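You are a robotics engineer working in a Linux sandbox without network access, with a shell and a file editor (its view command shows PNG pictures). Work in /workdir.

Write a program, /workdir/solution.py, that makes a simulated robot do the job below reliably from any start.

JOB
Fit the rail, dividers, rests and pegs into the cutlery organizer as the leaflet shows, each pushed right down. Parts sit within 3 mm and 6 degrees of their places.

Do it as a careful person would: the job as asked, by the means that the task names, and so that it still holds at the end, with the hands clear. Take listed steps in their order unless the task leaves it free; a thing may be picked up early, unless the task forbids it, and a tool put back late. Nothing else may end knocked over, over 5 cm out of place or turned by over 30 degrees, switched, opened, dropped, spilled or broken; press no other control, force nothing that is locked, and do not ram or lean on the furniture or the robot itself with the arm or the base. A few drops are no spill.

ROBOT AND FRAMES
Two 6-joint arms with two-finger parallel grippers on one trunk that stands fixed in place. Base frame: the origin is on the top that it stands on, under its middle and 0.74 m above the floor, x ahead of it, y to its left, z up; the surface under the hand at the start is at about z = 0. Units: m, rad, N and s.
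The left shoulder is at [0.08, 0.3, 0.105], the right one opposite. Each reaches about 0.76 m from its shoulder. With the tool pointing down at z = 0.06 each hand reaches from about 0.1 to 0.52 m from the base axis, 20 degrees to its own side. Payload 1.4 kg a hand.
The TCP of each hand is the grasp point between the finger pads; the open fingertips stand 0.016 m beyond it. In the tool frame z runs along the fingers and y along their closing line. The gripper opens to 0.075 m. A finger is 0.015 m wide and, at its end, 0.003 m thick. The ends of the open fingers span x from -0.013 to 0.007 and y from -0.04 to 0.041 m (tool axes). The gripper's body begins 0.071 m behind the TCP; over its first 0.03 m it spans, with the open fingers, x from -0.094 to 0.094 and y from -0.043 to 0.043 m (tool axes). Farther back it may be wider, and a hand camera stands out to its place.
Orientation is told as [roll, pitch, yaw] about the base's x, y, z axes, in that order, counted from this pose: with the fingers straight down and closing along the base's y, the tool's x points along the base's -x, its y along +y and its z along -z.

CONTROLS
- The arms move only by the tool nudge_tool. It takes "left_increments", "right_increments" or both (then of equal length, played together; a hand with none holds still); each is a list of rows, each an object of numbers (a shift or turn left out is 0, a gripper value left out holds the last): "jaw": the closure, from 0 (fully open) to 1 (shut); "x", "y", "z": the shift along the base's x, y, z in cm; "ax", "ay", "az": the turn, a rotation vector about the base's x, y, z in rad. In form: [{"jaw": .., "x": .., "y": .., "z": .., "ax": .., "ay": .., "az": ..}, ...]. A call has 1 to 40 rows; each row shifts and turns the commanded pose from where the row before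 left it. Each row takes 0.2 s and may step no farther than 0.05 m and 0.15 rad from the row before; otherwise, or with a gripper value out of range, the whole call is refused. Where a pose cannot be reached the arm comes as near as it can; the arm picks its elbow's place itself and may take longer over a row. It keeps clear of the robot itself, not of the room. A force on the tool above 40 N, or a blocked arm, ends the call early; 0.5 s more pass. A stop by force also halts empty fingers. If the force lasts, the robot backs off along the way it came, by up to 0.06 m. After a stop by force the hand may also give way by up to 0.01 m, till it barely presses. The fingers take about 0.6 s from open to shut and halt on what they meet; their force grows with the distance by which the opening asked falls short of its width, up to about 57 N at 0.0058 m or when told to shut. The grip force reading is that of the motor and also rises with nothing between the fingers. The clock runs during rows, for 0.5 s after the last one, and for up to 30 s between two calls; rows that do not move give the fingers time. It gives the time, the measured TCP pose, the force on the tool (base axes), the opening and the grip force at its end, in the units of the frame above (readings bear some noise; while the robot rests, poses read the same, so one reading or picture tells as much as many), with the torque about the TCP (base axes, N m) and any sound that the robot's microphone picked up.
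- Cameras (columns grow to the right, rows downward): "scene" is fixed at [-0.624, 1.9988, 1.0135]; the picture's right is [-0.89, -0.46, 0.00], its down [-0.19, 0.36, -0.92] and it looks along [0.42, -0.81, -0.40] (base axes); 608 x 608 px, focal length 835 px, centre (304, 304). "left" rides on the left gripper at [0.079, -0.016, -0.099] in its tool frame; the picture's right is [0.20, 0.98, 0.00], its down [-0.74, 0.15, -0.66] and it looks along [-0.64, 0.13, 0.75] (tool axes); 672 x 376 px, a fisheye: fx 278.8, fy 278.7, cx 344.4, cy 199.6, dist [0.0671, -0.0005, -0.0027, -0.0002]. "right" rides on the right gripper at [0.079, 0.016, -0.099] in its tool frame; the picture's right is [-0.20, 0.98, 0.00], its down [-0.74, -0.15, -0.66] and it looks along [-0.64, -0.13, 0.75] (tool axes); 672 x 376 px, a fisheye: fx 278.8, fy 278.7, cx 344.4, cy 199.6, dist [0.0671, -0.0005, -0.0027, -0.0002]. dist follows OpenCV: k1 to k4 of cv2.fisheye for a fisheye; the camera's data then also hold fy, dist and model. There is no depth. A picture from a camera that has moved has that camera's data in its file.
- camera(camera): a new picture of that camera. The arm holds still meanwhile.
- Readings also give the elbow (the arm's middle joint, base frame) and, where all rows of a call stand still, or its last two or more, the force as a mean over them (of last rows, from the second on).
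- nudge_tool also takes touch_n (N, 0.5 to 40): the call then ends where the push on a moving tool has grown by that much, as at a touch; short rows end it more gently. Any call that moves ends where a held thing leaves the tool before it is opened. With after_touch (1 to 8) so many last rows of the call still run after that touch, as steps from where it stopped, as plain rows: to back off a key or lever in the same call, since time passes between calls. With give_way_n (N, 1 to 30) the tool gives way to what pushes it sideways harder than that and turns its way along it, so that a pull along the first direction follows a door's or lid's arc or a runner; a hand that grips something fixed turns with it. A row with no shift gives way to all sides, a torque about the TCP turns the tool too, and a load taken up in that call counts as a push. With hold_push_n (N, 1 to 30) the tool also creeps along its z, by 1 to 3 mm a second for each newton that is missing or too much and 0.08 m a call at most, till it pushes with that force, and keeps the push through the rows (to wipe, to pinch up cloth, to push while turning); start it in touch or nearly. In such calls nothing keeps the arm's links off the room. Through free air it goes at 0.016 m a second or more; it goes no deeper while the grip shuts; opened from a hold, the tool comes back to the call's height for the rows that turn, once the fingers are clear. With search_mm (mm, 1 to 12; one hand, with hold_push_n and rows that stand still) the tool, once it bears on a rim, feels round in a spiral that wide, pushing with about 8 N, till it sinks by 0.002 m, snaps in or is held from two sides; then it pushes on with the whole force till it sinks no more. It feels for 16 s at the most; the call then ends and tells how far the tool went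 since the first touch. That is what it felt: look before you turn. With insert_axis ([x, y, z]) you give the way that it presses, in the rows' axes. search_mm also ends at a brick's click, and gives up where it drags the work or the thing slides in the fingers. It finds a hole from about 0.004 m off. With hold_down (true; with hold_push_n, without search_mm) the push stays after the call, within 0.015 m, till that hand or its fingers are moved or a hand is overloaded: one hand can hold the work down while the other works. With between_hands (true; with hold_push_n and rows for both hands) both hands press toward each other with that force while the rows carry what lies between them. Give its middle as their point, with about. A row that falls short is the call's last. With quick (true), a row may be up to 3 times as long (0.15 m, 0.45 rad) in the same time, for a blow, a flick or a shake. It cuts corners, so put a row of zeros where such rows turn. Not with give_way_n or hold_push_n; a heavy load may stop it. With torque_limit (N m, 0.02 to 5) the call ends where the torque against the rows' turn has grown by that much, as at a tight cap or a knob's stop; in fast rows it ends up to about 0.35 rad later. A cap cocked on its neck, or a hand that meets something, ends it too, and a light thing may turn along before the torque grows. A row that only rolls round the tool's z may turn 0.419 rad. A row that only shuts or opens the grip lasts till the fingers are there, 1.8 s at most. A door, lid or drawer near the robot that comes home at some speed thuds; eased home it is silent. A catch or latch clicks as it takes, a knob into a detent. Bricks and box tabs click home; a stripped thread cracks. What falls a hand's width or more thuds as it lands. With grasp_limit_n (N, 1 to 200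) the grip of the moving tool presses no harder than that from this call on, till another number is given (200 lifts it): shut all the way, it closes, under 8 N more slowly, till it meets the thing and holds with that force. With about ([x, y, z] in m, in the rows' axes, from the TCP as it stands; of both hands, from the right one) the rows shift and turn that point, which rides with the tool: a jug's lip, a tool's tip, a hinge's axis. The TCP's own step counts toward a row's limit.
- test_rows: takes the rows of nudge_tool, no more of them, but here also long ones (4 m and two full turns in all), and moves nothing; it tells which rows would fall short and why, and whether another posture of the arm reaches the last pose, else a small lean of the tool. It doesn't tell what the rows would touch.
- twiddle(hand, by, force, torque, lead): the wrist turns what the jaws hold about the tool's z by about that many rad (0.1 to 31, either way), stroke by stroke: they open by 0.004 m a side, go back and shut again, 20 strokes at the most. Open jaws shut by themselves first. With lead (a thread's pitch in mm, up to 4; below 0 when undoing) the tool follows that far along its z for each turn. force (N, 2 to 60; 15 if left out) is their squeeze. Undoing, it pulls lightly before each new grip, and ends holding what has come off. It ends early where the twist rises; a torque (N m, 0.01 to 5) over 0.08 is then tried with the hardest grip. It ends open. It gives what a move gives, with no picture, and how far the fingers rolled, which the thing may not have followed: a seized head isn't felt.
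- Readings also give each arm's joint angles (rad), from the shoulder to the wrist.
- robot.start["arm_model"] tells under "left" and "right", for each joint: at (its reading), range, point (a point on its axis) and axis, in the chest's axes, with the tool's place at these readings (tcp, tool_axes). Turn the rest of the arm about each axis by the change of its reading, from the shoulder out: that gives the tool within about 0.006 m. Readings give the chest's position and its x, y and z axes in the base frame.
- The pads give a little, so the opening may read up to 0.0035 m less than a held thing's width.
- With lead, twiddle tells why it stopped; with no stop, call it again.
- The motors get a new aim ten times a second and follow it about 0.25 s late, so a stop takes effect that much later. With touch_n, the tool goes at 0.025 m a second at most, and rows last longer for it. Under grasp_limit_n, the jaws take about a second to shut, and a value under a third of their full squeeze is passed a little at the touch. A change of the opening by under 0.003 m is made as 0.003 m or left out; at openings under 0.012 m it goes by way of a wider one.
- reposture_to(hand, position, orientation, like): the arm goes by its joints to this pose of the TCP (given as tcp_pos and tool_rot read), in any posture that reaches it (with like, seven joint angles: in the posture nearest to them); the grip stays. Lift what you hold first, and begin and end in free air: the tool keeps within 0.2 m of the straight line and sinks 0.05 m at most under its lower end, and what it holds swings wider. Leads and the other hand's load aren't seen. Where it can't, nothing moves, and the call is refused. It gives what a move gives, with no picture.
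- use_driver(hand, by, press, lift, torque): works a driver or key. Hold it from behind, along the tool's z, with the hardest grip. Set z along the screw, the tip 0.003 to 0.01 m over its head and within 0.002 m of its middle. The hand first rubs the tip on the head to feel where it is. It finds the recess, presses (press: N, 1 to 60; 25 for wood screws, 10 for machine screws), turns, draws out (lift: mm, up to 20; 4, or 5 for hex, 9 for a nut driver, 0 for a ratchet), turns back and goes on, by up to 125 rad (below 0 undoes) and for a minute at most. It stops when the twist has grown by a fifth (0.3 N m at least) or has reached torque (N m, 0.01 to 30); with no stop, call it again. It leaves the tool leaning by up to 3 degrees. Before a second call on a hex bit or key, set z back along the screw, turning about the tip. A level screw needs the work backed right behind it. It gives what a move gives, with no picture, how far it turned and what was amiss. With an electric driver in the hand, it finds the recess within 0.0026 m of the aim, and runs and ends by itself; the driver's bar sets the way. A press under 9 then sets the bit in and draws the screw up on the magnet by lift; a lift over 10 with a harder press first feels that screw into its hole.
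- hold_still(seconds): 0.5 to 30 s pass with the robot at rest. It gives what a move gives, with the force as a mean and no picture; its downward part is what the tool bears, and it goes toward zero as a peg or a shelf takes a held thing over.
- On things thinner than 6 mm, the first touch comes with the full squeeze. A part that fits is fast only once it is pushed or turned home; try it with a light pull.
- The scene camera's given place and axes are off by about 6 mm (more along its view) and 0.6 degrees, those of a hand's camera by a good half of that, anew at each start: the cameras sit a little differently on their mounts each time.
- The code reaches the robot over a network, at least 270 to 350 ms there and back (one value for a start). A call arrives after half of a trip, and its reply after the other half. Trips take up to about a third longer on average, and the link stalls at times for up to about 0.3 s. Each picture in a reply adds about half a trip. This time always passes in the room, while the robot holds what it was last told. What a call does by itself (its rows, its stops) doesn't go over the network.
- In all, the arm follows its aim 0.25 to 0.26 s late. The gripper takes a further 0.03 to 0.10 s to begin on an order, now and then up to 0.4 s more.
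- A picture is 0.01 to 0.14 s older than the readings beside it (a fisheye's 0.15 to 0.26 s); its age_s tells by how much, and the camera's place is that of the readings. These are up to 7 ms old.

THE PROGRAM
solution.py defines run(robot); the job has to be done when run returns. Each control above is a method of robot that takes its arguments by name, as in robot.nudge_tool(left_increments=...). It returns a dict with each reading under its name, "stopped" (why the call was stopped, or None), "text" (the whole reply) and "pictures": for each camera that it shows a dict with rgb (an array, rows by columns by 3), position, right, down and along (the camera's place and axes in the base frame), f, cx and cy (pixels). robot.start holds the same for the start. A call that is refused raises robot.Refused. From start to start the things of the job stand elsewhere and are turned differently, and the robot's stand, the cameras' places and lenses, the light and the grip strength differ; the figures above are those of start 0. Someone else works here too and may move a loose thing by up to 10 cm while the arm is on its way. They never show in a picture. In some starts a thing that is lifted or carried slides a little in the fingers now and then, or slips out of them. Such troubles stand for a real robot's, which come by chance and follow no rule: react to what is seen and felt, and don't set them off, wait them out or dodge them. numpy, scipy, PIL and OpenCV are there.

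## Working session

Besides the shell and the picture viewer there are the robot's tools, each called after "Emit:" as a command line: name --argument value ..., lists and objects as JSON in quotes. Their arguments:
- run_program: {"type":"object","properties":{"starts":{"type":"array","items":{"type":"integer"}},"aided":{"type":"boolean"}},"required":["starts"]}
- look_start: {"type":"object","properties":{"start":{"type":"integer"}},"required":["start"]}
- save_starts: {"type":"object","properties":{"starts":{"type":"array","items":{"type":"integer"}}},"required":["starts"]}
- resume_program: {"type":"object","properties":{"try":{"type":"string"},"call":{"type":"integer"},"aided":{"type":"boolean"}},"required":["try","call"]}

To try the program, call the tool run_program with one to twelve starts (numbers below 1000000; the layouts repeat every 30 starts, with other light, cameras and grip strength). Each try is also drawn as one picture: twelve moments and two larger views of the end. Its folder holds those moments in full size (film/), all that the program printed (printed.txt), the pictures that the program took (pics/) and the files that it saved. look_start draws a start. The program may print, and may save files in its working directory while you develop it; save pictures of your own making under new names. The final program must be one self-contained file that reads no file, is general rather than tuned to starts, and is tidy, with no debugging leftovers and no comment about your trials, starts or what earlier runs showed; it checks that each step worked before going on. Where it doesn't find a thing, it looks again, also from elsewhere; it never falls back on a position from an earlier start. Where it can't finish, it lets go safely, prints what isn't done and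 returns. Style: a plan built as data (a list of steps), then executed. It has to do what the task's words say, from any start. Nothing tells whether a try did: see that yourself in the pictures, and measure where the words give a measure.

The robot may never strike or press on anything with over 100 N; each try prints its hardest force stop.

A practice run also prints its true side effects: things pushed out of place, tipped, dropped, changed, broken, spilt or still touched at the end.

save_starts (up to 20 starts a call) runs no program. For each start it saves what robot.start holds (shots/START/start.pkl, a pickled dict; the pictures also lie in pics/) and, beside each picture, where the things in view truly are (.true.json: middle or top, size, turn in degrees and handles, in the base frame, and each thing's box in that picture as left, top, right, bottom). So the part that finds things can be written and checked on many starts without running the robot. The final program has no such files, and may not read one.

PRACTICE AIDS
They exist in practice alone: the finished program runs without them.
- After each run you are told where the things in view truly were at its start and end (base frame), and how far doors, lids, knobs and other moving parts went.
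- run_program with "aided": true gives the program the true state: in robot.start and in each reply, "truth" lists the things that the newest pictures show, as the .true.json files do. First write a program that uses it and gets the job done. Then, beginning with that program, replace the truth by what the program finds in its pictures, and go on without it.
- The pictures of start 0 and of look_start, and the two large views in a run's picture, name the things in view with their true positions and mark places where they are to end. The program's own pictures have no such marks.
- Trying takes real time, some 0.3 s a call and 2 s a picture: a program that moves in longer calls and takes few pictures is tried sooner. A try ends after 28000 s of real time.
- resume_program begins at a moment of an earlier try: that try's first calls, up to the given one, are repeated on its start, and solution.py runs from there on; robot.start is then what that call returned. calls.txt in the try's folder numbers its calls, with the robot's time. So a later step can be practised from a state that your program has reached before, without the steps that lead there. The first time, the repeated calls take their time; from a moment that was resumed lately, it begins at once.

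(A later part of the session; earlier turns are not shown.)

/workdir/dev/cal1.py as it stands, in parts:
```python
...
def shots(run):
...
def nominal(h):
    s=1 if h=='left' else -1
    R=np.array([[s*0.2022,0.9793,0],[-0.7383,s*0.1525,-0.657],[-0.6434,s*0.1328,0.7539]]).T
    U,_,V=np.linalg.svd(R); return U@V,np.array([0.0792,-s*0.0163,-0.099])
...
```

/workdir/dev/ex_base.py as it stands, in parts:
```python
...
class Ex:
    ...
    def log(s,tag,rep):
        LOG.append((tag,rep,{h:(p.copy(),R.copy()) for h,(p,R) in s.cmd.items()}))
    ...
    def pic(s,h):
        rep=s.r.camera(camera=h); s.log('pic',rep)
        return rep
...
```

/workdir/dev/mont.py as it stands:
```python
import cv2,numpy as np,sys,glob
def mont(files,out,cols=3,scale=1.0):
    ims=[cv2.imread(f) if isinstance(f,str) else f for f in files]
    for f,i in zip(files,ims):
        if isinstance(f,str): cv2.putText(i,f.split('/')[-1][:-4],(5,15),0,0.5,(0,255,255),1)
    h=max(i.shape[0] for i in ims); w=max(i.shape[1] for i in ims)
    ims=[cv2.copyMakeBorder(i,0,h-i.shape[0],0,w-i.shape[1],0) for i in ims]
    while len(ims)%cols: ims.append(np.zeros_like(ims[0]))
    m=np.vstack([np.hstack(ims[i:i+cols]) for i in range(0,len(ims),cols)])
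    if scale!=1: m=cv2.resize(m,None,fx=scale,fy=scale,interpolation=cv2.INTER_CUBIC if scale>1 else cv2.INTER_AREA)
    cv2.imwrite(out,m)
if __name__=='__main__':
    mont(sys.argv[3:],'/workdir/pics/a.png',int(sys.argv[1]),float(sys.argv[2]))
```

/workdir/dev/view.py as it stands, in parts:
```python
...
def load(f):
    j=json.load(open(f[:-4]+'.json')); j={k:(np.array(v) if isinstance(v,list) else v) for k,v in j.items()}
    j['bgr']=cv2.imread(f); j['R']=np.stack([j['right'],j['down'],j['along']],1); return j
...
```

```bash
mkdir -p /workdir/src; cd /workdir; cat > src/a_head.py <<'EOF'
"""Assemble the cutlery organizer: rail, dividers, rests and pegs, in the leaflet's order.

The arm's readings are some millimetres and degrees off, so every part is placed by
sight: the hand camera fits solid models of the things to their edges, and those fits
also calibrate the arms as the work goes on. Lengths are in metres, angles in radians.
"""
import itertools
import math

import cv2
import numpy as np

MM = 1e-3
DEG = math.pi / 180
HANDS = ("left", "right")
UP = np.array([0.0, 0.0, 1.0])


# ---------------------------------------------------------------- poses

def rotation(vector):
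    return cv2.Rodrigues(np.asarray(vector, float))[0]


def rotvec(matrix):
    axis = np.array([matrix[2, 1] - matrix[1, 2], matrix[0, 2] - matrix[2, 0], matrix[1, 0] - matrix[0, 1]]) / 2
    sine, cosine = np.linalg.norm(axis), (np.trace(matrix[:3, :3]) - 1) / 2
    if cosine < -0.99:
        return cv2.Rodrigues(np.array(matrix[:3, :3]))[0].ravel()
    return axis if sine < 1e-9 else axis * math.atan2(sine, cosine) / sine


def pose(position=(0, 0, 0), turn=(0, 0, 0)):
    result = np.eye(4)
    result[:3, :3] = rotation(turn) if np.ndim(turn) == 1 else turn
    result[:3, 3] = position
    return result


def shift(x=0.0, y=0.0, z=0.0):
    return pose((x, y, z))


def turn(x=0.0, y=0.0, z=0.0):
    return pose(turn=(x, y, z))


def flat(x, y, yaw, z=0.0):
    return pose((x, y, z), (0, 0, yaw))


def yaw_of(frame):
    return math.atan2(frame[1, 0], frame[0, 0])


def inverse(frame):
    return pose(-frame[:3, 3] @ frame[:3, :3], frame[:3, :3].T)


def carry(frame, points):
    return np.asarray(points) @ frame[:3, :3].T + frame[:3, 3]


def twist(frame):
    """A small pose as six numbers: rotation vector, then shift."""
    return np.concatenate([rotvec(frame), frame[:3, 3]])


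def untwist(numbers):
    return pose(numbers[3:], numbers[:3])


def adjoint(frame):
    matrix, (x, y, z) = frame[:3, :3], frame[:3, 3]
    result = np.zeros((6, 6))
    result[:3, :3] = result[3:, 3:] = matrix
    result[3:, :3] = np.array([[0, -z, y], [z, 0, -x], [-y, x, 0]]) @ matrix
    return result


def spread(frame, turns, shifts):
    """Covariance of a twist whose parts along the axes of `frame` have these deviations."""
    root = adjoint(frame) * np.concatenate([np.broadcast_to(turns, 3), np.broadcast_to(shifts, 3)])
    return root @ root.T


def unit(vectors):
    return vectors / np.maximum(np.linalg.norm(vectors, axis=-1, keepdims=True), 1e-12)


def norm(vector):
    return float(np.linalg.norm(vector))


def wrap(angle):
    return (angle + math.pi) % (2 * math.pi) - math.pi

EOF
cat > src/b_shapes.py <<'EOF'

# ---------------------------------------------------------------- shapes

class Shape:
    """A solid of boxes, upright rods and drilled holes, given in mm in its own frame.

    A box is (x0, x1, y0, y1, z0, z1), a rod (x, y, radius, z0, z1), a hole (x, y, radius, z).
    `tone` names the picture channel in which the solid stands out.
    """

    def __init__(self, boxes=(), rods=(), holes=(), tone="wood"):
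        self.boxes = np.array(boxes, float).reshape(-1, 3, 2) * MM
        self.rods = np.array(rods, float).reshape(-1, 5) * MM
        self.holes = np.array(holes, float).reshape(-1, 4) * MM
        self.tone = tone
        staves = [[(x - r * a, x + r * a), (y - r * b, y + r * b), (z0, z1)]
                  for x, y, r, z0, z1 in self.rods for a, b in ((0.92, 0.38), (0.7, 0.7), (0.38, 0.92))]
        self.solids = np.concatenate([self.boxes, np.reshape(staves, (-1, 3, 2))])
        self.low, self.high = self.solids[:, :, 0].min(0), self.solids[:, :, 1].max(0)
        self.edges = self._box_edges()

    def contains(self, points):
        inside = (points[:, None] > self.solids[:, :, 0]) & (points[:, None] < self.solids[:, :, 1])
        return inside.all(2).any(1)

    def _box_edges(self):
        """Points on the outer edges: place, direction, the two faces' normals and the spacing."""
        axes, found = np.eye(3), [np.zeros((0, 13))]
        for box, along, ends in itertools.product(self.boxes, range(3), itertools.product((0, 1), repeat=2)):
            length = box[along, 1] - box[along, 0]
            count = max(1, round(length / (1.5 * MM)))
            across = [k for k in range(3) if k != along]
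            points = np.zeros((count, 3))
            points[:, along] = box[along, 0] + (np.arange(count) + 0.5) * length / count
            points[:, across] = box[across, ends]
            first, second = (axes[k] * (2 * end - 1) for k, end in zip(across, ends))
            for way in (first + second, first - second, second - first):
                points = points[~self.contains(points + 0.2 * MM * way)]
            tail = np.concatenate([axes[along], first, second, [length / count]])
            found.append(np.hstack([points, np.tile(tail, (len(points), 1))]))
        return np.vstack(found)

    def outline(self, eye, up):
        """Edge points that face `eye`: place, step along the edge, and the way to its brighter side."""
        edges = [self.edges]
        angles = np.arange(32) * math.pi / 16
        ring = np.stack([np.cos(angles), np.sin(angles), 0 * angles], 1)
        tangent = np.cross(UP, ring)
        for x, y, radius, z0, z1 in self.rods:
            for z, end in ((z0, -1), (z1, 1)):
                edges.append(np.hstack([(x, y, z) + radius * ring, tangent, ring,
                                        np.tile([0, 0, end, radius * math.pi / 16], (32, 1))]))
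        places, ways, first, second, steps = np.split(np.vstack(edges), [3, 6, 9, 12], axis=1)
        sight = unit(eye - places)
        facing = np.stack([(sight * first).sum(1), (sight * second).sum(1)], 1)
        faces_up = np.stack([first @ up, second @ up], 1) > 0.7
        seen = facing > 0.03
        lit = seen & faces_up if self.tone == "wood" else seen & ~seen[:, ::-1]
        bright = -(lit[:, :1] * second + lit[:, 1:] * first)
        keep = seen.any(1) & ((places @ up > self.lowest(up) + 1 * MM) | (self.tone != "wood"))
        parts = [(places[keep], (ways * steps)[keep], bright[keep])]
        for x, y, radius, z0, z1 in self.rods:
            offset = eye[:2] - (x, y)
            if norm(offset) > 1.5 * radius:
                heights = np.arange(z0 + MM, z1, 1.5 * MM)
                for side in (-1, 1):
                    angle = math.atan2(offset[1], offset[0]) + side * math.acos(radius / norm(offset))
                    out = np.tile([math.cos(angle), math.sin(angle), 0], (len(heights), 1))
                    parts.append(((x, y, 0) + radius * out + heights[:, None] * UP, 0 * out + 1.5 * MM * UP, -out))
        for x, y, radius, z in self.holes:
            parts.append(((x, y, z) + radius * ring, tangent * radius * math.pi / 6, ring))
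        return [np.vstack(column) for column in zip(*parts)]

    def lowest(self, up):
        return np.minimum(self.low * up, self.high * up).sum()

    def hides(self, points, eye):
        """Which of the points this solid hides from the eye."""
        sight = eye - points
        sight = 1 / np.where(abs(sight) < 1e-9, 1e-9, sight)
        enter, leave = np.zeros((len(points), len(self.solids))), 1.0
        for k in range(3):
            a = (self.solids[:, k, 0] + 0.25 * MM - points[:, k, None]) * sight[:, k, None]
            b = (self.solids[:, k, 1] - 0.25 * MM - points[:, k, None]) * sight[:, k, None]
            enter, leave = np.maximum(enter, np.minimum(a, b)), np.minimum(leave, np.maximum(a, b))
        return (enter < leave).any(1)


def between(start, end, gaps, width=7.2):
    """The stretches that remain of start..end when gaps are cut at these places."""
    marks = [start] + [gap + side * width / 2 for gap in gaps for side in (-1, 1)] + [end]
    return list(zip(marks[::2], marks[1::2]))


def plate(length, notches, open_upward):
    """A plate along x, 6 mm thick and 44 mm high, with its origin in the middle of its lower edge."""
    whole, cut = ((0, 22), (22, 44)) if open_upward else ((22, 44), (0, 22))
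    return Shape([(-length / 2, length / 2, -3, 3, *whole)]
                 + [(*piece, -3, 3, *cut) for piece in between(-length / 2, length / 2, notches)])


# The tray's frame is that of the leaflet's view from above: x to the right, y toward the rail.
FLOOR, RIM, RAIL_Y = 15.3, 59.0, 62.0
SLOTS = (-121.7, -63.7, -5.7, 56.2, 118.1)
GRID = {(row, column): (22.75 + 44 * column, 35.6 - 44 * row) for row in range(4) for column in range(4)}
REST_HOLES = ((-152.4, 10.0), (-92.7, 10.0), (-34.7, 10.0))
TRAY = Shape(
    [(-191, 191, -131, 131, 0, FLOOR), (-191, 191, 125, 131, 0, RIM), (-191, 191, -131, -125, 0, RIM),
     (-191, -185.3, -131, 131, 0, RIM), (185.3, 191, -131, 131, 0, RIM)]
    + [(*piece, 120.1, 125, 0, RIM) for piece in between(-185.3, 185.3, SLOTS)]
    + [(*piece, -125, -120.1, 0, RIM) for piece in between(-185.3, 185.3, SLOTS[:3])]
    + [(*wall, *piece, 0, RIM) for wall in ((-185.3, -180.4), (180.4, 185.3))
       for piece in between(-125, 125, [RAIL_Y])],
    holes=[(x, y, 4.1, FLOOR) for x, y in (*GRID.values(), *REST_HOLES)])
RAIL = plate(368, SLOTS, True)
LONG_DIVIDER = plate(248, [RAIL_Y], False)
EOF
cat > src/c_vision.py <<'EOF'

# ---------------------------------------------------------------- pictures

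FINGER_TIP = np.array([(7, 0, 16), (7, 2.5, 16), (-8, 0, 16), (-8, 2.5, 16), (7, 0, -6), (7, 6.5, -6),
                       (-29, 0, -6), (-29, 3, -6)]) * MM
FINGER_ROOT = np.array([(7, 0, -6), (7, 6.5, -6), (-29, 0, -6), (-29, 3, -6), (7, 24, -50), (7, 0, -50),
                        (7, 25, -66), (7, 0, -66), (-80, 0, -62), (-80, 10, -62)]) * MM
PALM = np.array([(x, y, z) for x in (7, -90) for y in (-48, 48) for z in (-60, -100)]) * MM


class Picture:
    """One camera picture, with the channels and the edge search that the fits need."""

    def __init__(self, data):
        self.rgb = np.asarray(data["rgb"]).astype(np.float32)
        self.size = np.array(self.rgb.shape[1::-1])
        self.focal = np.array([data["f"], data.get("fy", data["f"])])
        self.centre = np.array([data["cx"], data["cy"]])
        self.dist = data.get("dist")
        self.given = pose(data["position"], np.stack([data["right"], data["down"], data["along"]], 1))
        self.blind = cv2.dilate((cv2.blur(self.rgb.max(2), (5, 5)) < 6).astype(np.uint8), np.ones((9, 9), np.uint8))
        self._channels, self._slopes = {}, {}

    def _bend(self, angle):
        if self.dist is None:
            return np.tan(np.minimum(angle, 1.4))
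        square, k = np.minimum(angle, 1.6) ** 2, self.dist
        return angle * (1 + square * (k[0] + square * (k[1] + square * (k[2] + square * k[3]))))

    def project(self, points):
        radius = np.maximum(np.hypot(points[..., 0], points[..., 1]), 1e-12)
        scale = self._bend(np.arctan2(radius, points[..., 2])) / radius
        return points[..., :2] * scale[..., None] * self.focal + self.centre

    def rays(self, pixels):
        offset = (np.asarray(pixels) - self.centre) / self.focal
        radius = np.maximum(np.linalg.norm(offset, axis=-1), 1e-12)
        table = np.linspace(0, 1.4, 700)
        angle = np.interp(radius, self._bend(table), table)
        return np.concatenate([offset * (np.sin(angle) / radius)[..., None], np.cos(angle)[..., None]], -1)

    def cover_gripper(self, mount, opening):
        """Mark the pixels that the hand itself fills; `mount` is the camera's pose in the tool frame."""
        pieces = [(piece + (0, opening / 2, 0)) * (1, side, 1) for piece in (FINGER_TIP, FINGER_ROOT) for side in (-1, 1)]
        mask = np.zeros_like(self.blind)
        for piece in pieces + [PALM]:
            for a, b, c in itertools.combinations(carry(inverse(mount), piece), 3):
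                sides = np.linspace([a, b, c], [b, c, a], 5, axis=1).reshape(-1, 3)
                cv2.fillPoly(mask, [np.rint(self.project(sides)).astype(np.int32)], 1)
        self.blind |= cv2.dilate(mask, cv2.getStructuringElement(cv2.MORPH_ELLIPSE, (9, 9)))

    def open_at(self, pixels):
        inside = ((pixels > 3) & (pixels < self.size - 4)).all(-1)
        column, row = np.where(inside[..., None], pixels, 0).round().astype(int).T
        return inside & (self.blind[row, column] == 0).T

    def channel(self, tone):
        """Log-scale picture in which light wood, walnut or the fingers are bright."""
        if tone not in self._channels:
            red, green, blue = cv2.split(self.rgb)
            if tone == "wood":
                values = np.log(np.maximum(red - 0.3 * blue, 0) + 15)
            elif tone == "walnut":
                values = 1.5 * np.log((red + 8) * (blue + 8) / (green + 8) ** 2)
            else:
                values = -np.log(self.rgb.max(2) + 15)
            self._channels[tone] = values.astype(np.float32)
        return self._channels[tone]

    def slopes(self, tone, blur):
        """Direction of the channel's slope at each pixel, with a length near 1 at clear edges."""
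        if (tone, blur) not in self._slopes:
            known = 1 - self.blind.astype(np.float32)
            smooth = cv2.GaussianBlur(self.channel(tone) * known, (0, 0), blur) / (cv2.GaussianBlur(known, (0, 0), blur) + 1e-4)
            slope = np.dstack(np.gradient(smooth)[::-1]) * (2.5 * blur) * known[..., None]
            self._slopes[tone, blur] = (slope / np.sqrt((slope ** 2).sum(2, keepdims=True) + 0.12 ** 2)).astype(np.float32)
        return self._slopes[tone, blur]

    def find_edges(self, pixels, normals, signed, tone, reach):
        """For each point, the offset along its normal to the likeliest edge, and how clear that is (0 to 1)."""
        step = 0.25 if reach < 3 else 0.5
        offsets = np.arange(-reach - 1.5, reach + 1.6, step, dtype=np.float32)
        line = pixels[:, None].astype(np.float32) + offsets[:, None] * normals[:, None].astype(np.float32)
        along = (normals[:, None, ::-1] * (1, -1)).astype(np.float32)
        colour = sum(cv2.remap(self.rgb, line + k * along, None, cv2.INTER_CUBIC) for k in (-1.2, 0, 1.2)) / 3
        level = cv2.remap(self.channel(tone), line, None, cv2.INTER_LINEAR)
        span = round(1.5 / step)
        change = np.linalg.norm(colour[:, span:] - colour[:, :-span], axis=2)
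        contrast = change / (np.linalg.norm(colour[:, span:] + colour[:, :-span], axis=2) / 2 + 40)
        wrong_way = signed[:, None] & (level[:, span:] - level[:, :-span] < -0.02)
        offsets = (offsets[span:] + offsets[:-span])[1:-1] / 2
        before, peak, after = change[:, :-2], change[:, 1:-1], change[:, 2:]
        clear = np.clip((contrast[:, 1:-1] - 0.025) / 0.06, 0, 1) * (peak >= before) * (peak > after)
        clear *= np.where(wrong_way[:, 1:-1], 0.15, 1) * np.sqrt(peak / (peak.max(1, keepdims=True) + 1e-6))
        best = np.arange(len(pixels)), (clear * np.exp(-0.5 * (offsets / (0.7 * reach)) ** 2)).argmax(1)
        vertex = 0.5 * (before - after)[best] / np.minimum((before - 2 * peak + after)[best], -1e-6)
        return offsets[best[1]] + step * np.clip(vertex, -1, 1), clear[best]


class Fit:
    """A shape's pose in the camera's frame, how well the picture bears it out, and how sharp it is."""

    def __init__(self, frame, support=0.0, count=0, information=None, cost=0.0):
        self.frame, self.support, self.count, self.information, self.cost = frame, support, count, information, cost

    @property
    def merit(self):
        return self.support * self.count / (self.count + 15) - 0.004 * self.cost


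class Contour:
    """The visible edge points of a shape at one pose, spaced evenly in the picture."""

    def __init__(self, picture, shape, frame, up, screens, limit):
        self.picture = picture
        eye = inverse(frame)[:3, 3]
        places, steps, bright = shape.outline(eye, up @ frame[:3, :3])
        points = carry(frame, places)
        pixels = picture.project(points)
        lengths = np.linalg.norm(picture.project(points + steps @ frame[:3, :3].T) - pixels, axis=1)
        lengths *= picture.open_at(pixels) & (points[:, 2] > 0.02)
        keep = self._thin(lengths, max(1.5, lengths.sum() / (2.5 * limit)))
        keep = keep[~shape.hides(places[keep], eye)]
        for screen, where in screens:
            back = inverse(where)
            keep = keep[~screen.hides(carry(back, points[keep]), back[:3, 3])]
        keep = keep[self._thin(np.ones(len(keep)), max(1, len(keep) / limit))]
        self.places, self.steps, self.bright = places[keep], steps[keep], bright[keep]
        self.signed = self.bright.any(1)

    @staticmethod
    def _thin(lengths, spacing):
        return np.flatnonzero(np.diff(np.floor(np.cumsum(lengths) / spacing), prepend=0))

    def at(self, frame):
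        """Pixels, their normals toward the bright side, and the pixels' change with a twist of the pose."""
        points = carry(frame, self.places)
        pixels = self.picture.project(points)
        by_shift = np.stack([(self.picture.project(points + 1e-5 * way) - pixels) / 1e-5 for way in np.eye(3)], 2)
        in_picture = by_shift @ frame[:3, :3]
        normals = unit(np.einsum("nij,nj->ni", in_picture, self.steps))[:, ::-1] * (1, -1)
        normals[np.einsum("ni,nij,nj->n", normals, in_picture, self.bright) < 0] *= -1
        return pixels, normals, np.concatenate([np.cross(points[:, None], by_shift), by_shift], 2)


def fit_shape(picture, shape, guess, doubt, up, screens=(), draws=4000, starts=5):
    """Fit the shape near `guess` (covariance `doubt`); all poses and `up` are in the camera's frame."""
    contour = Contour(picture, shape, guess, up, screens, 260)
    if len(contour.places) < 12:
        return Fit(guess)
    doubt = doubt + 1e-12 * np.eye(6)
    fits = [refine(picture, shape, start, guess, doubt, up, screens, (5, 3, 2), 300)
            for start in rough_poses(picture, shape.tone, contour, guess, doubt, draws, starts)]
    best = max(fits, key=lambda fit: fit.merit)
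    return refine(picture, shape, best.frame, guess, doubt, up, screens, (2, 1.5, 1.2), 900)


def rough_poses(picture, tone, contour, guess, doubt, draws, starts):
    """Try many poses on the blurred picture and give the best few that differ."""
    pixels, normals, motion = contour.at(guess)
    root = np.linalg.cholesky(doubt)
    motion = (motion @ root).reshape(-1, 6).astype(np.float32)
    gauge = motion.T @ motion / len(pixels)
    random = np.random.default_rng(1)

    def scores(trials, blur):
        moved = (trials.astype(np.float32) @ motion.T).reshape(len(trials), -1, 2) + pixels.astype(np.float32)
        slope = cv2.remap(picture.slopes(tone, blur), moved, None, cv2.INTER_NEAREST)
        across = slope[..., 0] * normals[:, 0].astype(np.float32) + slope[..., 1] * normals[:, 1].astype(np.float32)
        return (across * np.where(contour.signed, abs(across), 0.5 * across)).mean(1) - 0.003 * (trials ** 2).sum(1)

    def distinct(trials, values, count, apart):
        chosen = []
        while len(chosen) < count and np.isfinite(values.max()):
            chosen.append(trials[values.argmax()])
            gaps = trials - chosen[-1]
            values = np.where(((gaps @ gauge) * gaps).sum(1) > apart ** 2, values, -np.inf)
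        return np.array(chosen)

    if np.trace(gauge) < 2 ** 2:
        return [guess]
    trials = 1.2 * random.standard_normal((draws, 6))
    trials[0] = 0
    leaders = distinct(trials, scores(trials, 3.5 if np.trace(gauge) > 8 ** 2 else 2), 4 * starts, 4)
    for blur, width in ((3.5, 2.5), (2, 1.5), (2, 1), (1.2, 0.7)):
        near = np.linalg.cholesky(np.linalg.inv(gauge / width ** 2 + 2 * np.eye(6)))
        trials = leaders[:, None] + random.standard_normal((len(leaders), 60, 6)) @ near.T
        trials[:, 0] = leaders
        values = scores(trials.reshape(-1, 6), blur).reshape(len(leaders), -1)
        leaders = trials[np.arange(len(leaders)), values.argmax(1)]
    return [untwist(root @ trial) @ guess for trial in distinct(leaders, values.max(1), starts, 2.5)]


def refine(picture, shape, frame, guess, doubt, up, screens, reaches, limit):
    """Pull the pose onto the nearest edges, by robust least squares."""
    contour = Contour(picture, shape, frame, up, screens, limit)
    if len(contour.places) < 12:
        return Fit(frame)
    prior = np.linalg.inv(doubt)
    for reach in reaches:
        pixels, normals, motion = contour.at(frame)
        offsets, clear = picture.find_edges(pixels, normals, contour.signed, shape.tone, reach)
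        rows, away, step = np.einsum("ni,nij->nj", normals, motion), twist(frame @ inverse(guess)), np.zeros(6)
        trust = min(1, 100 / len(pixels)) / (0.25 * reach) ** 2
        for _ in range(5):
            weights = trust * clear / (1 + ((offsets - rows @ step) / (0.3 * reach)) ** 2) ** 2
            information = rows.T @ (rows * weights[:, None])
            step = np.linalg.solve(information + prior, rows.T @ (weights * offsets) - prior @ away)
        frame = untwist(step) @ frame
    support = np.average(np.minimum(2 * clear, 1) * np.exp(-0.5 * ((offsets - rows @ step) / 0.6) ** 2),
                         weights=np.where(contour.signed, 1, 0.6))
    return Fit(frame, support, len(pixels), information, (away + step) @ prior @ (away + step))

EOF
cat > dev/lib.py <<'EOF'
import sys,glob,pickle,json,time,os
import numpy as np,cv2
np.set_printoptions(precision=3,suppress=True,linewidth=170)
for _f in sorted(glob.glob('/workdir/src/*.py')): exec(compile(open(_f).read(),_f,'exec'))
sys.path.insert(0,'/workdir/dev')
from mont import mont
def loadpic(f):
    j=json.load(open(f[:-4]+'.json')); j['rgb']=cv2.imread(f)[...,::-1]; return Picture(j)
def overlay(pic,items,k=1.5,gamma=0.75,crop=None,label=None):
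    im=(255*(pic.rgb[...,::-1]/255.)**gamma).astype(np.uint8); im=np.ascontiguousarray(im)
    cs,_=cv2.findContours(pic.blind,cv2.RETR_LIST,cv2.CHAIN_APPROX_NONE); cv2.drawContours(im,cs,-1,(160,80,0),1)
    im=cv2.resize(im,None,fx=k,fy=k,interpolation=cv2.INTER_CUBIC)
    for it in items:
        shape,frame,col=it[:3]; up=it[3] if len(it)>3 else frame[:3,2]; scr=it[4] if len(it)>4 else ()
        c=Contour(pic,shape,frame,up,scr,700)
        for (u,v),sg in zip((pic.project(carry(frame,c.places))+0.5)*k-0.5,c.signed):
            cv2.circle(im,(int(round(u)),int(round(v))),1 if k>=2 else 0,col,-1)
            if k<2: im[int(round(v)):int(round(v))+2,int(round(u))]=col
    if crop: x0,y0,x1,y1=[int(v*k) for v in crop]; im=im[y0:y1,x0:x1].copy()
    if label: cv2.putText(im,label,(5,15),0,0.5,(0,255,255),1)
    return im
EOF
cat > dev/t2.py <<'EOF'
from lib import *
import cal1
ims=[]
for run,cen,yaw,y0 in (('005_start26',[0.331,0.18,0],-89,0.15),('005_start9',[0.279,0.29,0],-95,0.3)):
  RK=Shape([(176,544,377,383,6,28)]+[(360+a,360+b,377,383,28,50) for a,b in between(-184,184,SLOTS)]+[(181,429,y-3,y+3,6,50) for y in(260,300,340)])
  for f,h,r,c in cal1.shots(run):
    if h!='left': continue
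    p=Picture(c); M=pose(cal1.nominal(h)[1],cal1.nominal(h)[0]); t0=time.time(); p.cover_gripper(M,0.075); t1=time.time()
    C=inverse(p.given); D=spread(np.eye(4),2*DEG,8*MM); items=[]
    for nm,sh,T in(('tray',TRAY,flat(*cen[:2],yaw*DEG)),('rack',RK,shift(y=y0))):
        t=time.time(); ft=fit_shape(p,sh,C@T,D,C[:3,2]); e=twist(inverse(T)@inverse(p.given@ft.frame@inverse(T))@T)
        Tc=T@inverse(ft.frame)
        print(f[-12:],nm,'%.2f %d cost %.1f'%(ft.support,ft.count,ft.cost),np.degrees(rotvec(Tc[:3,:3]@p.given[:3,:3].T)).round(1),((Tc[:3,3]-p.given[:3,3])*1000).round(1),'%.2fs'%(time.time()-t),end=' | ')
        items.append((sh,ft.frame,(0,255,0)))
    print()
    if run.endswith('26') and f[-12:-9] in('023','045','050','052','055','060'): ims.append(overlay(p,items))
mont(ims,'pics/a.png',2)
EOF
python3 dev/t2.py
```

```text
002_left.png tray 0.90 900 cost 3.3 [-0.6 -3.1  0.5] [-5.8 -3.7  1.8] 0.11s | 002_left.png rack 0.89 900 cost 3.0 [-0.7 -3.2  0.3] [-3.7 -3.3 -0. ] 0.07s | 
004_left.png tray 0.91 859 cost 4.7 [-2.  -2.8  0. ] [-8.  -6.7  1.6] 0.09s | 004_left.png rack 0.87 403 cost 4.7 [-2.2 -2.5  0. ] [-6.2 -8.4  3.5] 0.06s | 
007_left.png tray 0.92 738 cost 4.9 [-2.5 -2.2 -0.2] [-8.8 -7.5  3. ] 0.09s | 007_left.png rack 0.91 63 cost 5.3 [-2.7 -1.8  0.3] [-3.8 -9.8  7.2] 0.03s | 
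009_left.png tray 0.87 764 cost 6.8 [-2.9 -3.2  0.1] [-7.4 -8.7  3.7] 0.09s | 009_left.png rack 0.85 41 cost 3.5 [-2.6 -2.4  0.1] [-1.8 -5.1  1. ] 0.03s | 
011_left.png tray 0.91 353 cost 3.7 [-1.1 -3.2  0.3] [-6.2 -2.8  2.5] 0.08s | 011_left.png rack 0.90 499 cost 3.3 [-1.2 -2.9  0.4] [-4.3 -4.1  3.1] 0.06s | 
014_left.png tray 0.00 0 cost 0.0 [-0.  0.  0.] [-0. -0. -0.] 0.00s | 014_left.png rack 0.98 73 cost 5.0 [-2.  -2.4 -0.1] [-7.1 -6.6  8.2] 0.05s | 
016_left.png tray 0.28 237 cost 10.9 [0.3 2.3 5. ] [-14.6   0.6  -1.2] 0.06s | 016_left.png rack 0.49 24 cost 12.5 [-6.4  1.4 -0.4] [-0.7 -3.6 -9.9] 0.02s | 
019_left.png tray 0.91 900 cost 4.6 [-1.9 -2.8  0.5] [-7.4 -7.4 -0.3] 0.07s | 019_left.png rack 0.88 900 cost 4.0 [-2.  -2.7  0.4] [-5.5 -7.  -0.7] 0.06s | 
021_left.png tray 0.93 900 cost 4.5 [-1.6 -3.   0.7] [-7.4 -5.8 -2.6] 0.09s | 021_left.png rack 0.88 900 cost 4.1 [-1.6 -2.9  0.6] [-5.9 -5.8 -3.2] 0.07s | 
023_left.png tray 0.92 900 cost 4.3 [-2.  -2.6  0.7] [-7.4 -5.8 -2. ] 0.09s | 023_left.png rack 0.89 900 cost 4.4 [-2.1 -2.7  0.8] [-6.4 -6.9 -1.4] 0.07s | 
026_left.png tray 0.89 900 cost 4.9 [-2.  -3.   0.9] [-7.5 -5.5 -3.2] 0.08s | 026_left.png rack 0.86 648 cost 4.4 [-1.9 -2.9  0.8] [-6.3 -5.5 -3.8] 0.06s | 
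028_left.png tray 0.93 900 cost 4.2 [-1.  -3.3  0.9] [-6.6 -2.7 -4. ] 0.09s | 028_left.png rack 0.89 900 cost 4.0 [-1.1 -3.3  0.8] [-5.6 -3.1 -3.9] 0.07s | 
030_left.png tray 0.88 900 cost 4.1 [-1.  -3.2  0.7] [-7.1 -3.6 -2.8] 0.09s | 030_left.png rack 0.85 900 cost 3.7 [-1.  -3.2  0.5] [-5.5 -3.7 -3.7] 0.06s | 
033_left.png tray 0.87 899 cost 4.6 [-2.  -2.7  0.6] [-8.2 -5.8 -3.1] 0.08s | 033_left.png rack 0.80 289 cost 4.5 [-2.  -2.5  0.5] [-7.3 -7.6 -2.7] 0.06s | 
035_left.png tray 0.84 872 cost 4.2 [-2.1 -1.4  0.7] [-10.2  -5.4  -4.8] 0.07s | 035_left.png rack 0.00 0 cost 0.0 [0. 0. 0.] [ 0.  0. -0.] 0.00s | 
038_left.png tray 0.87 900 cost 4.0 [-1.8 -1.9  0.8] [-9.8 -4.9 -3.2] 0.08s | 038_left.png rack 0.00 0 cost 0.0 [0. 0. 0.] [ 0.  0. -0.] 0.00s | 
040_left.png tray 0.91 900 cost 5.4 [-2.4 -1.2  0.6] [-12.4  -7.3  -4.3] 0.09s | 040_left.png rack 0.00 0 cost 0.0 [0. 0. 0.] [-0. -0.  0.] 0.00s | 
043_left.png tray 0.93 900 cost 4.4 [-1.8 -2.9  0.7] [-7.3 -5.5 -2.5] 0.08s | 043_left.png rack 0.88 900 cost 4.1 [-1.8 -2.9  0.6] [-5.9 -5.3 -3.1] 0.07s | 
045_left.png tray 0.82 894 cost 4.2 [ 0.4 -3.6  0.8] [-4.7  2.3  4.2] 0.08s | 045_left.png rack 0.90 614 cost 4.3 [ 0.8 -3.5  0.7] [-6.9  3.3  0.5] 0.06s | 
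048_left.png tray 0.83 841 cost 5.0 [-0.1 -3.8  0.8] [-5.  -0.6  7.2] 0.09s | 048_left.png rack 0.88 899 cost 5.1 [-0.5 -3.7  0.7] [-4.3 -1.1  8.6] 0.07s | 
050_left.png tray 0.94 93 cost 3.2 [1.8 1.  0.5] [  2.8   4.5 -10.4] 0.06s | 050_left.png rack 0.83 900 cost 4.5 [ 1.5 -3.3  0.6] [-6.8  4.9  0.8] 0.07s | 
052_left.png tray 0.00 0 cost 0.0 [ 0.  0. -0.] [ 0. -0. -0.] 0.00s | 052_left.png rack 0.76 900 cost 4.5 [ 1.5 -3.1  0.6] [-7.2  6.4 -0.1] 0.09s | 
055_left.png tray 0.89 900 cost 4.0 [ 0.4 -3.1  0.9] [-8.2  3.4 -3.5] 0.07s | 055_left.png rack 0.81 900 cost 3.8 [ 0.6 -3.1  0.9] [-6.5  1.6 -4.7] 0.07s | 
058_left.png tray 0.88 900 cost 3.8 [ 0.9 -2.9  0.5] [-8.2  3.5 -3.1] 0.08s | 058_left.png rack 0.81 900 cost 4.0 [ 1.1 -3.1  0.5] [-7.3  1.9 -4.7] 0.07s | 
060_left.png tray 0.81 672 cost 9.2 [ 1.  -3.6  1.5] [-17.2   6.    0.8] 0.09s | 060_left.png rack 0.76 900 cost 3.1 [ 0.6 -2.9  0.7] [-6.4  3.  -2.2] 0.07s | 
062_left.png tray 0.88 757 cost 5.4 [ 0.5 -3.5  0.6] [-11.2   4.4  -1. ] 0.07s | 062_left.png rack 0.86 825 cost 3.1 [ 0.4 -2.9  0.5] [-6.3  3.8 -0.8] 0.07s | 
002_left.png tray 0.90 900 cost 2.7 [ 1.7 -0.9 -1.2] [-8.1 -1.2  5.2] 0.10s | 002_left.png rack 0.90 886 cost 2.0 [ 1.6 -0.7 -0.8] [-6.7 -0.3  4.5] 0.06s | 
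004_left.png tray 0.91 378 cost 2.7 [ 1.6 -0.9 -1. ] [-8.9 -0.5  4.4] 0.07s | 004_left.png rack 0.90 428 cost 2.3 [ 1.6 -0.8 -0.4] [-7.7 -2.1  5.2] 0.06s | 
007_left.png tray 0.85 399 cost 3.2 [ 1.5 -0.8 -1.2] [-9.5 -2.3  6.2] 0.08s | 007_left.png rack 0.46 59 cost 1.1 [ 1.7 -0.4  0. ] [-0.3  0.4  4.6] 0.03s | 
009_left.png tray 0.77 376 cost 2.5 [ 1.7 -0.8 -1. ] [-7.4 -1.9  5.5] 0.08s | 009_left.png rack 0.51 25 cost 1.6 [ 0.6  1.1 -2. ] [ 2.7 -2.1  0.9] 0.02s | 
011_left.png tray 0.99 36 cost 0.6 [ 1.1  0.4 -0.5] [-2.1  3.2  0.5] 0.05s | 011_left.png rack 0.92 525 cost 1.8 [ 1.5 -0.2 -0.3] [-7.8 -0.4  4. ] 0.06s | 
014_left.png tray 0.00 0 cost 0.0 [ 0.  0. -0.] [ 0. -0. -0.] 0.00s | 014_left.png rack 0.92 95 cost 3.2 [0.1 0.3 0.7] [-2.1  2.3 13.6] 0.05s | 
016_left.png tray 0.00 0 cost 0.0 [ 0. -0.  0.] [-0. -0.  0.] 0.00s | 016_left.png rack 0.51 35 cost 4.7 [-3.9  0.3  0.9] [-2.3 -2.2 -5.4] 0.04s | 
018_left.png tray 0.89 900 cost 2.6 [ 1.7 -0.8 -1.2] [-7.3 -0.4  5.5] 0.09s | 018_left.png rack 0.91 900 cost 2.0 [ 1.7 -0.8 -0.8] [-6.4  0.5  3.9] 0.07s | 
021_left.png tray 0.89 900 cost 2.8 [ 1.5 -1.  -1.9] [-5.1 -1.   6.4] 0.09s | 021_left.png rack 0.92 900 cost 1.9 [ 1.5 -0.9 -1.4] [-3.5 -0.6  5.8] 0.06s | 
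023_left.png tray 0.91 900 cost 2.4 [ 1.5 -0.9 -1.7] [-4.8  0.9  5.8] 0.07s | 023_left.png rack 0.90 900 cost 2.0 [ 1.4 -0.9 -1.2] [-4.6 -0.1  6.3] 0.07s | 
025_left.png tray 0.87 900 cost 2.9 [ 1.3 -1.6 -2. ] [-5.1 -1.4  4.9] 0.08s | 025_left.png rack 0.79 759 cost 2.2 [ 1.5 -1.5 -1.6] [-3.6 -1.4  3.8] 0.06s | 
028_left.png tray 0.91 900 cost 2.1 [ 1.1 -0.7 -1.9] [-2.5 -0.6  6.5] 0.08s | 028_left.png rack 0.91 900 cost 1.6 [ 1.  -0.7 -1.4] [-3.  -0.2  6.4] 0.07s | 
030_left.png tray 0.87 869 cost 2.4 [ 1.3 -0.5 -1.8] [-3.9 -1.1  7.1] 0.09s | 030_left.png rack 0.92 900 cost 1.8 [ 1.1 -0.4 -1.3] [-4.  -0.1  6.8] 0.06s | 
032_left.png tray 0.86 900 cost 3.0 [ 1.3 -1.4 -2. ] [-6.2 -1.8  5.7] 0.09s | 032_left.png rack 0.71 363 cost 3.1 [ 1.3 -1.2 -1.4] [-5.3 -5.8  7.5] 0.06s | 
035_left.png tray 0.91 900 cost 3.2 [ 1.1 -1.5 -1.8] [-0.5 -1.5  9.5] 0.09s | 035_left.png rack 0.00 0 cost 0.0 [0. 0. 0.] [-0. -0. -0.] 0.00s | 
037_left.png tray 0.89 900 cost 3.3 [ 1.3 -1.1 -1.7] [ 0.9 -0.4 10.8] 0.09s | 037_left.png rack 0.00 0 cost 0.0 [0. 0. 0.] [ 0.1 -0.  -0. ] 0.00s | 
039_left.png tray 0.88 899 cost 3.2 [ 1.  -1.7 -1.8] [0.8 0.5 9.3] 0.08s | 039_left.png rack 0.00 0 cost 0.0 [0. 0. 0.] [-0. -0.  0.] 0.00s | 
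042_left.png tray 0.92 900 cost 2.6 [ 1.4 -1.  -1.9] [-4.9 -0.   6. ] 0.09s | 042_left.png rack 0.93 900 cost 2.3 [ 1.3 -0.9 -1.4] [-4.8 -1.   7.1] 0.06s | 
044_left.png tray 0.81 826 cost 1.8 [ 1.   0.1 -1.7] [-2.7 -4.8  5.1] 0.08s | 044_left.png rack 0.89 670 cost 1.1 [ 0.9  0.4 -1. ] [-2.2 -3.7  4.4] 0.06s | 
047_left.png tray 0.86 900 cost 1.8 [ 0.8  0.3 -1.8] [-2.9 -4.4  4.9] 0.09s | 047_left.png rack 0.92 899 cost 1.7 [ 0.7  0.3 -1.4] [-4.2 -4.7  5.3] 0.07s | 
049_left.png tray 0.86 900 cost 1.8 [ 0.6  0.3 -1.7] [-2.4  2.6  7. ] 0.09s | 049_left.png rack 0.83 900 cost 1.2 [ 0.8  0.  -1. ] [-4.9  0.4  4.6] 0.06s | 
052_left.png tray 0.85 889 cost 1.3 [ 0.2  0.  -1.8] [-2.7  2.4  3.6] 0.08s | 052_left.png rack 0.82 899 cost 1.2 [ 0.3  0.2 -1.3] [-5.4  1.3  4.3] 0.07s | 
054_left.png tray 0.88 533 cost 2.4 [ 0.8  0.2 -1.2] [-8.4  4.2  5.8] 0.07s | 054_left.png rack 0.86 900 cost 1.6 [ 0.9  0.3 -0.7] [-7.9  2.3  3.3] 0.06s | 
```

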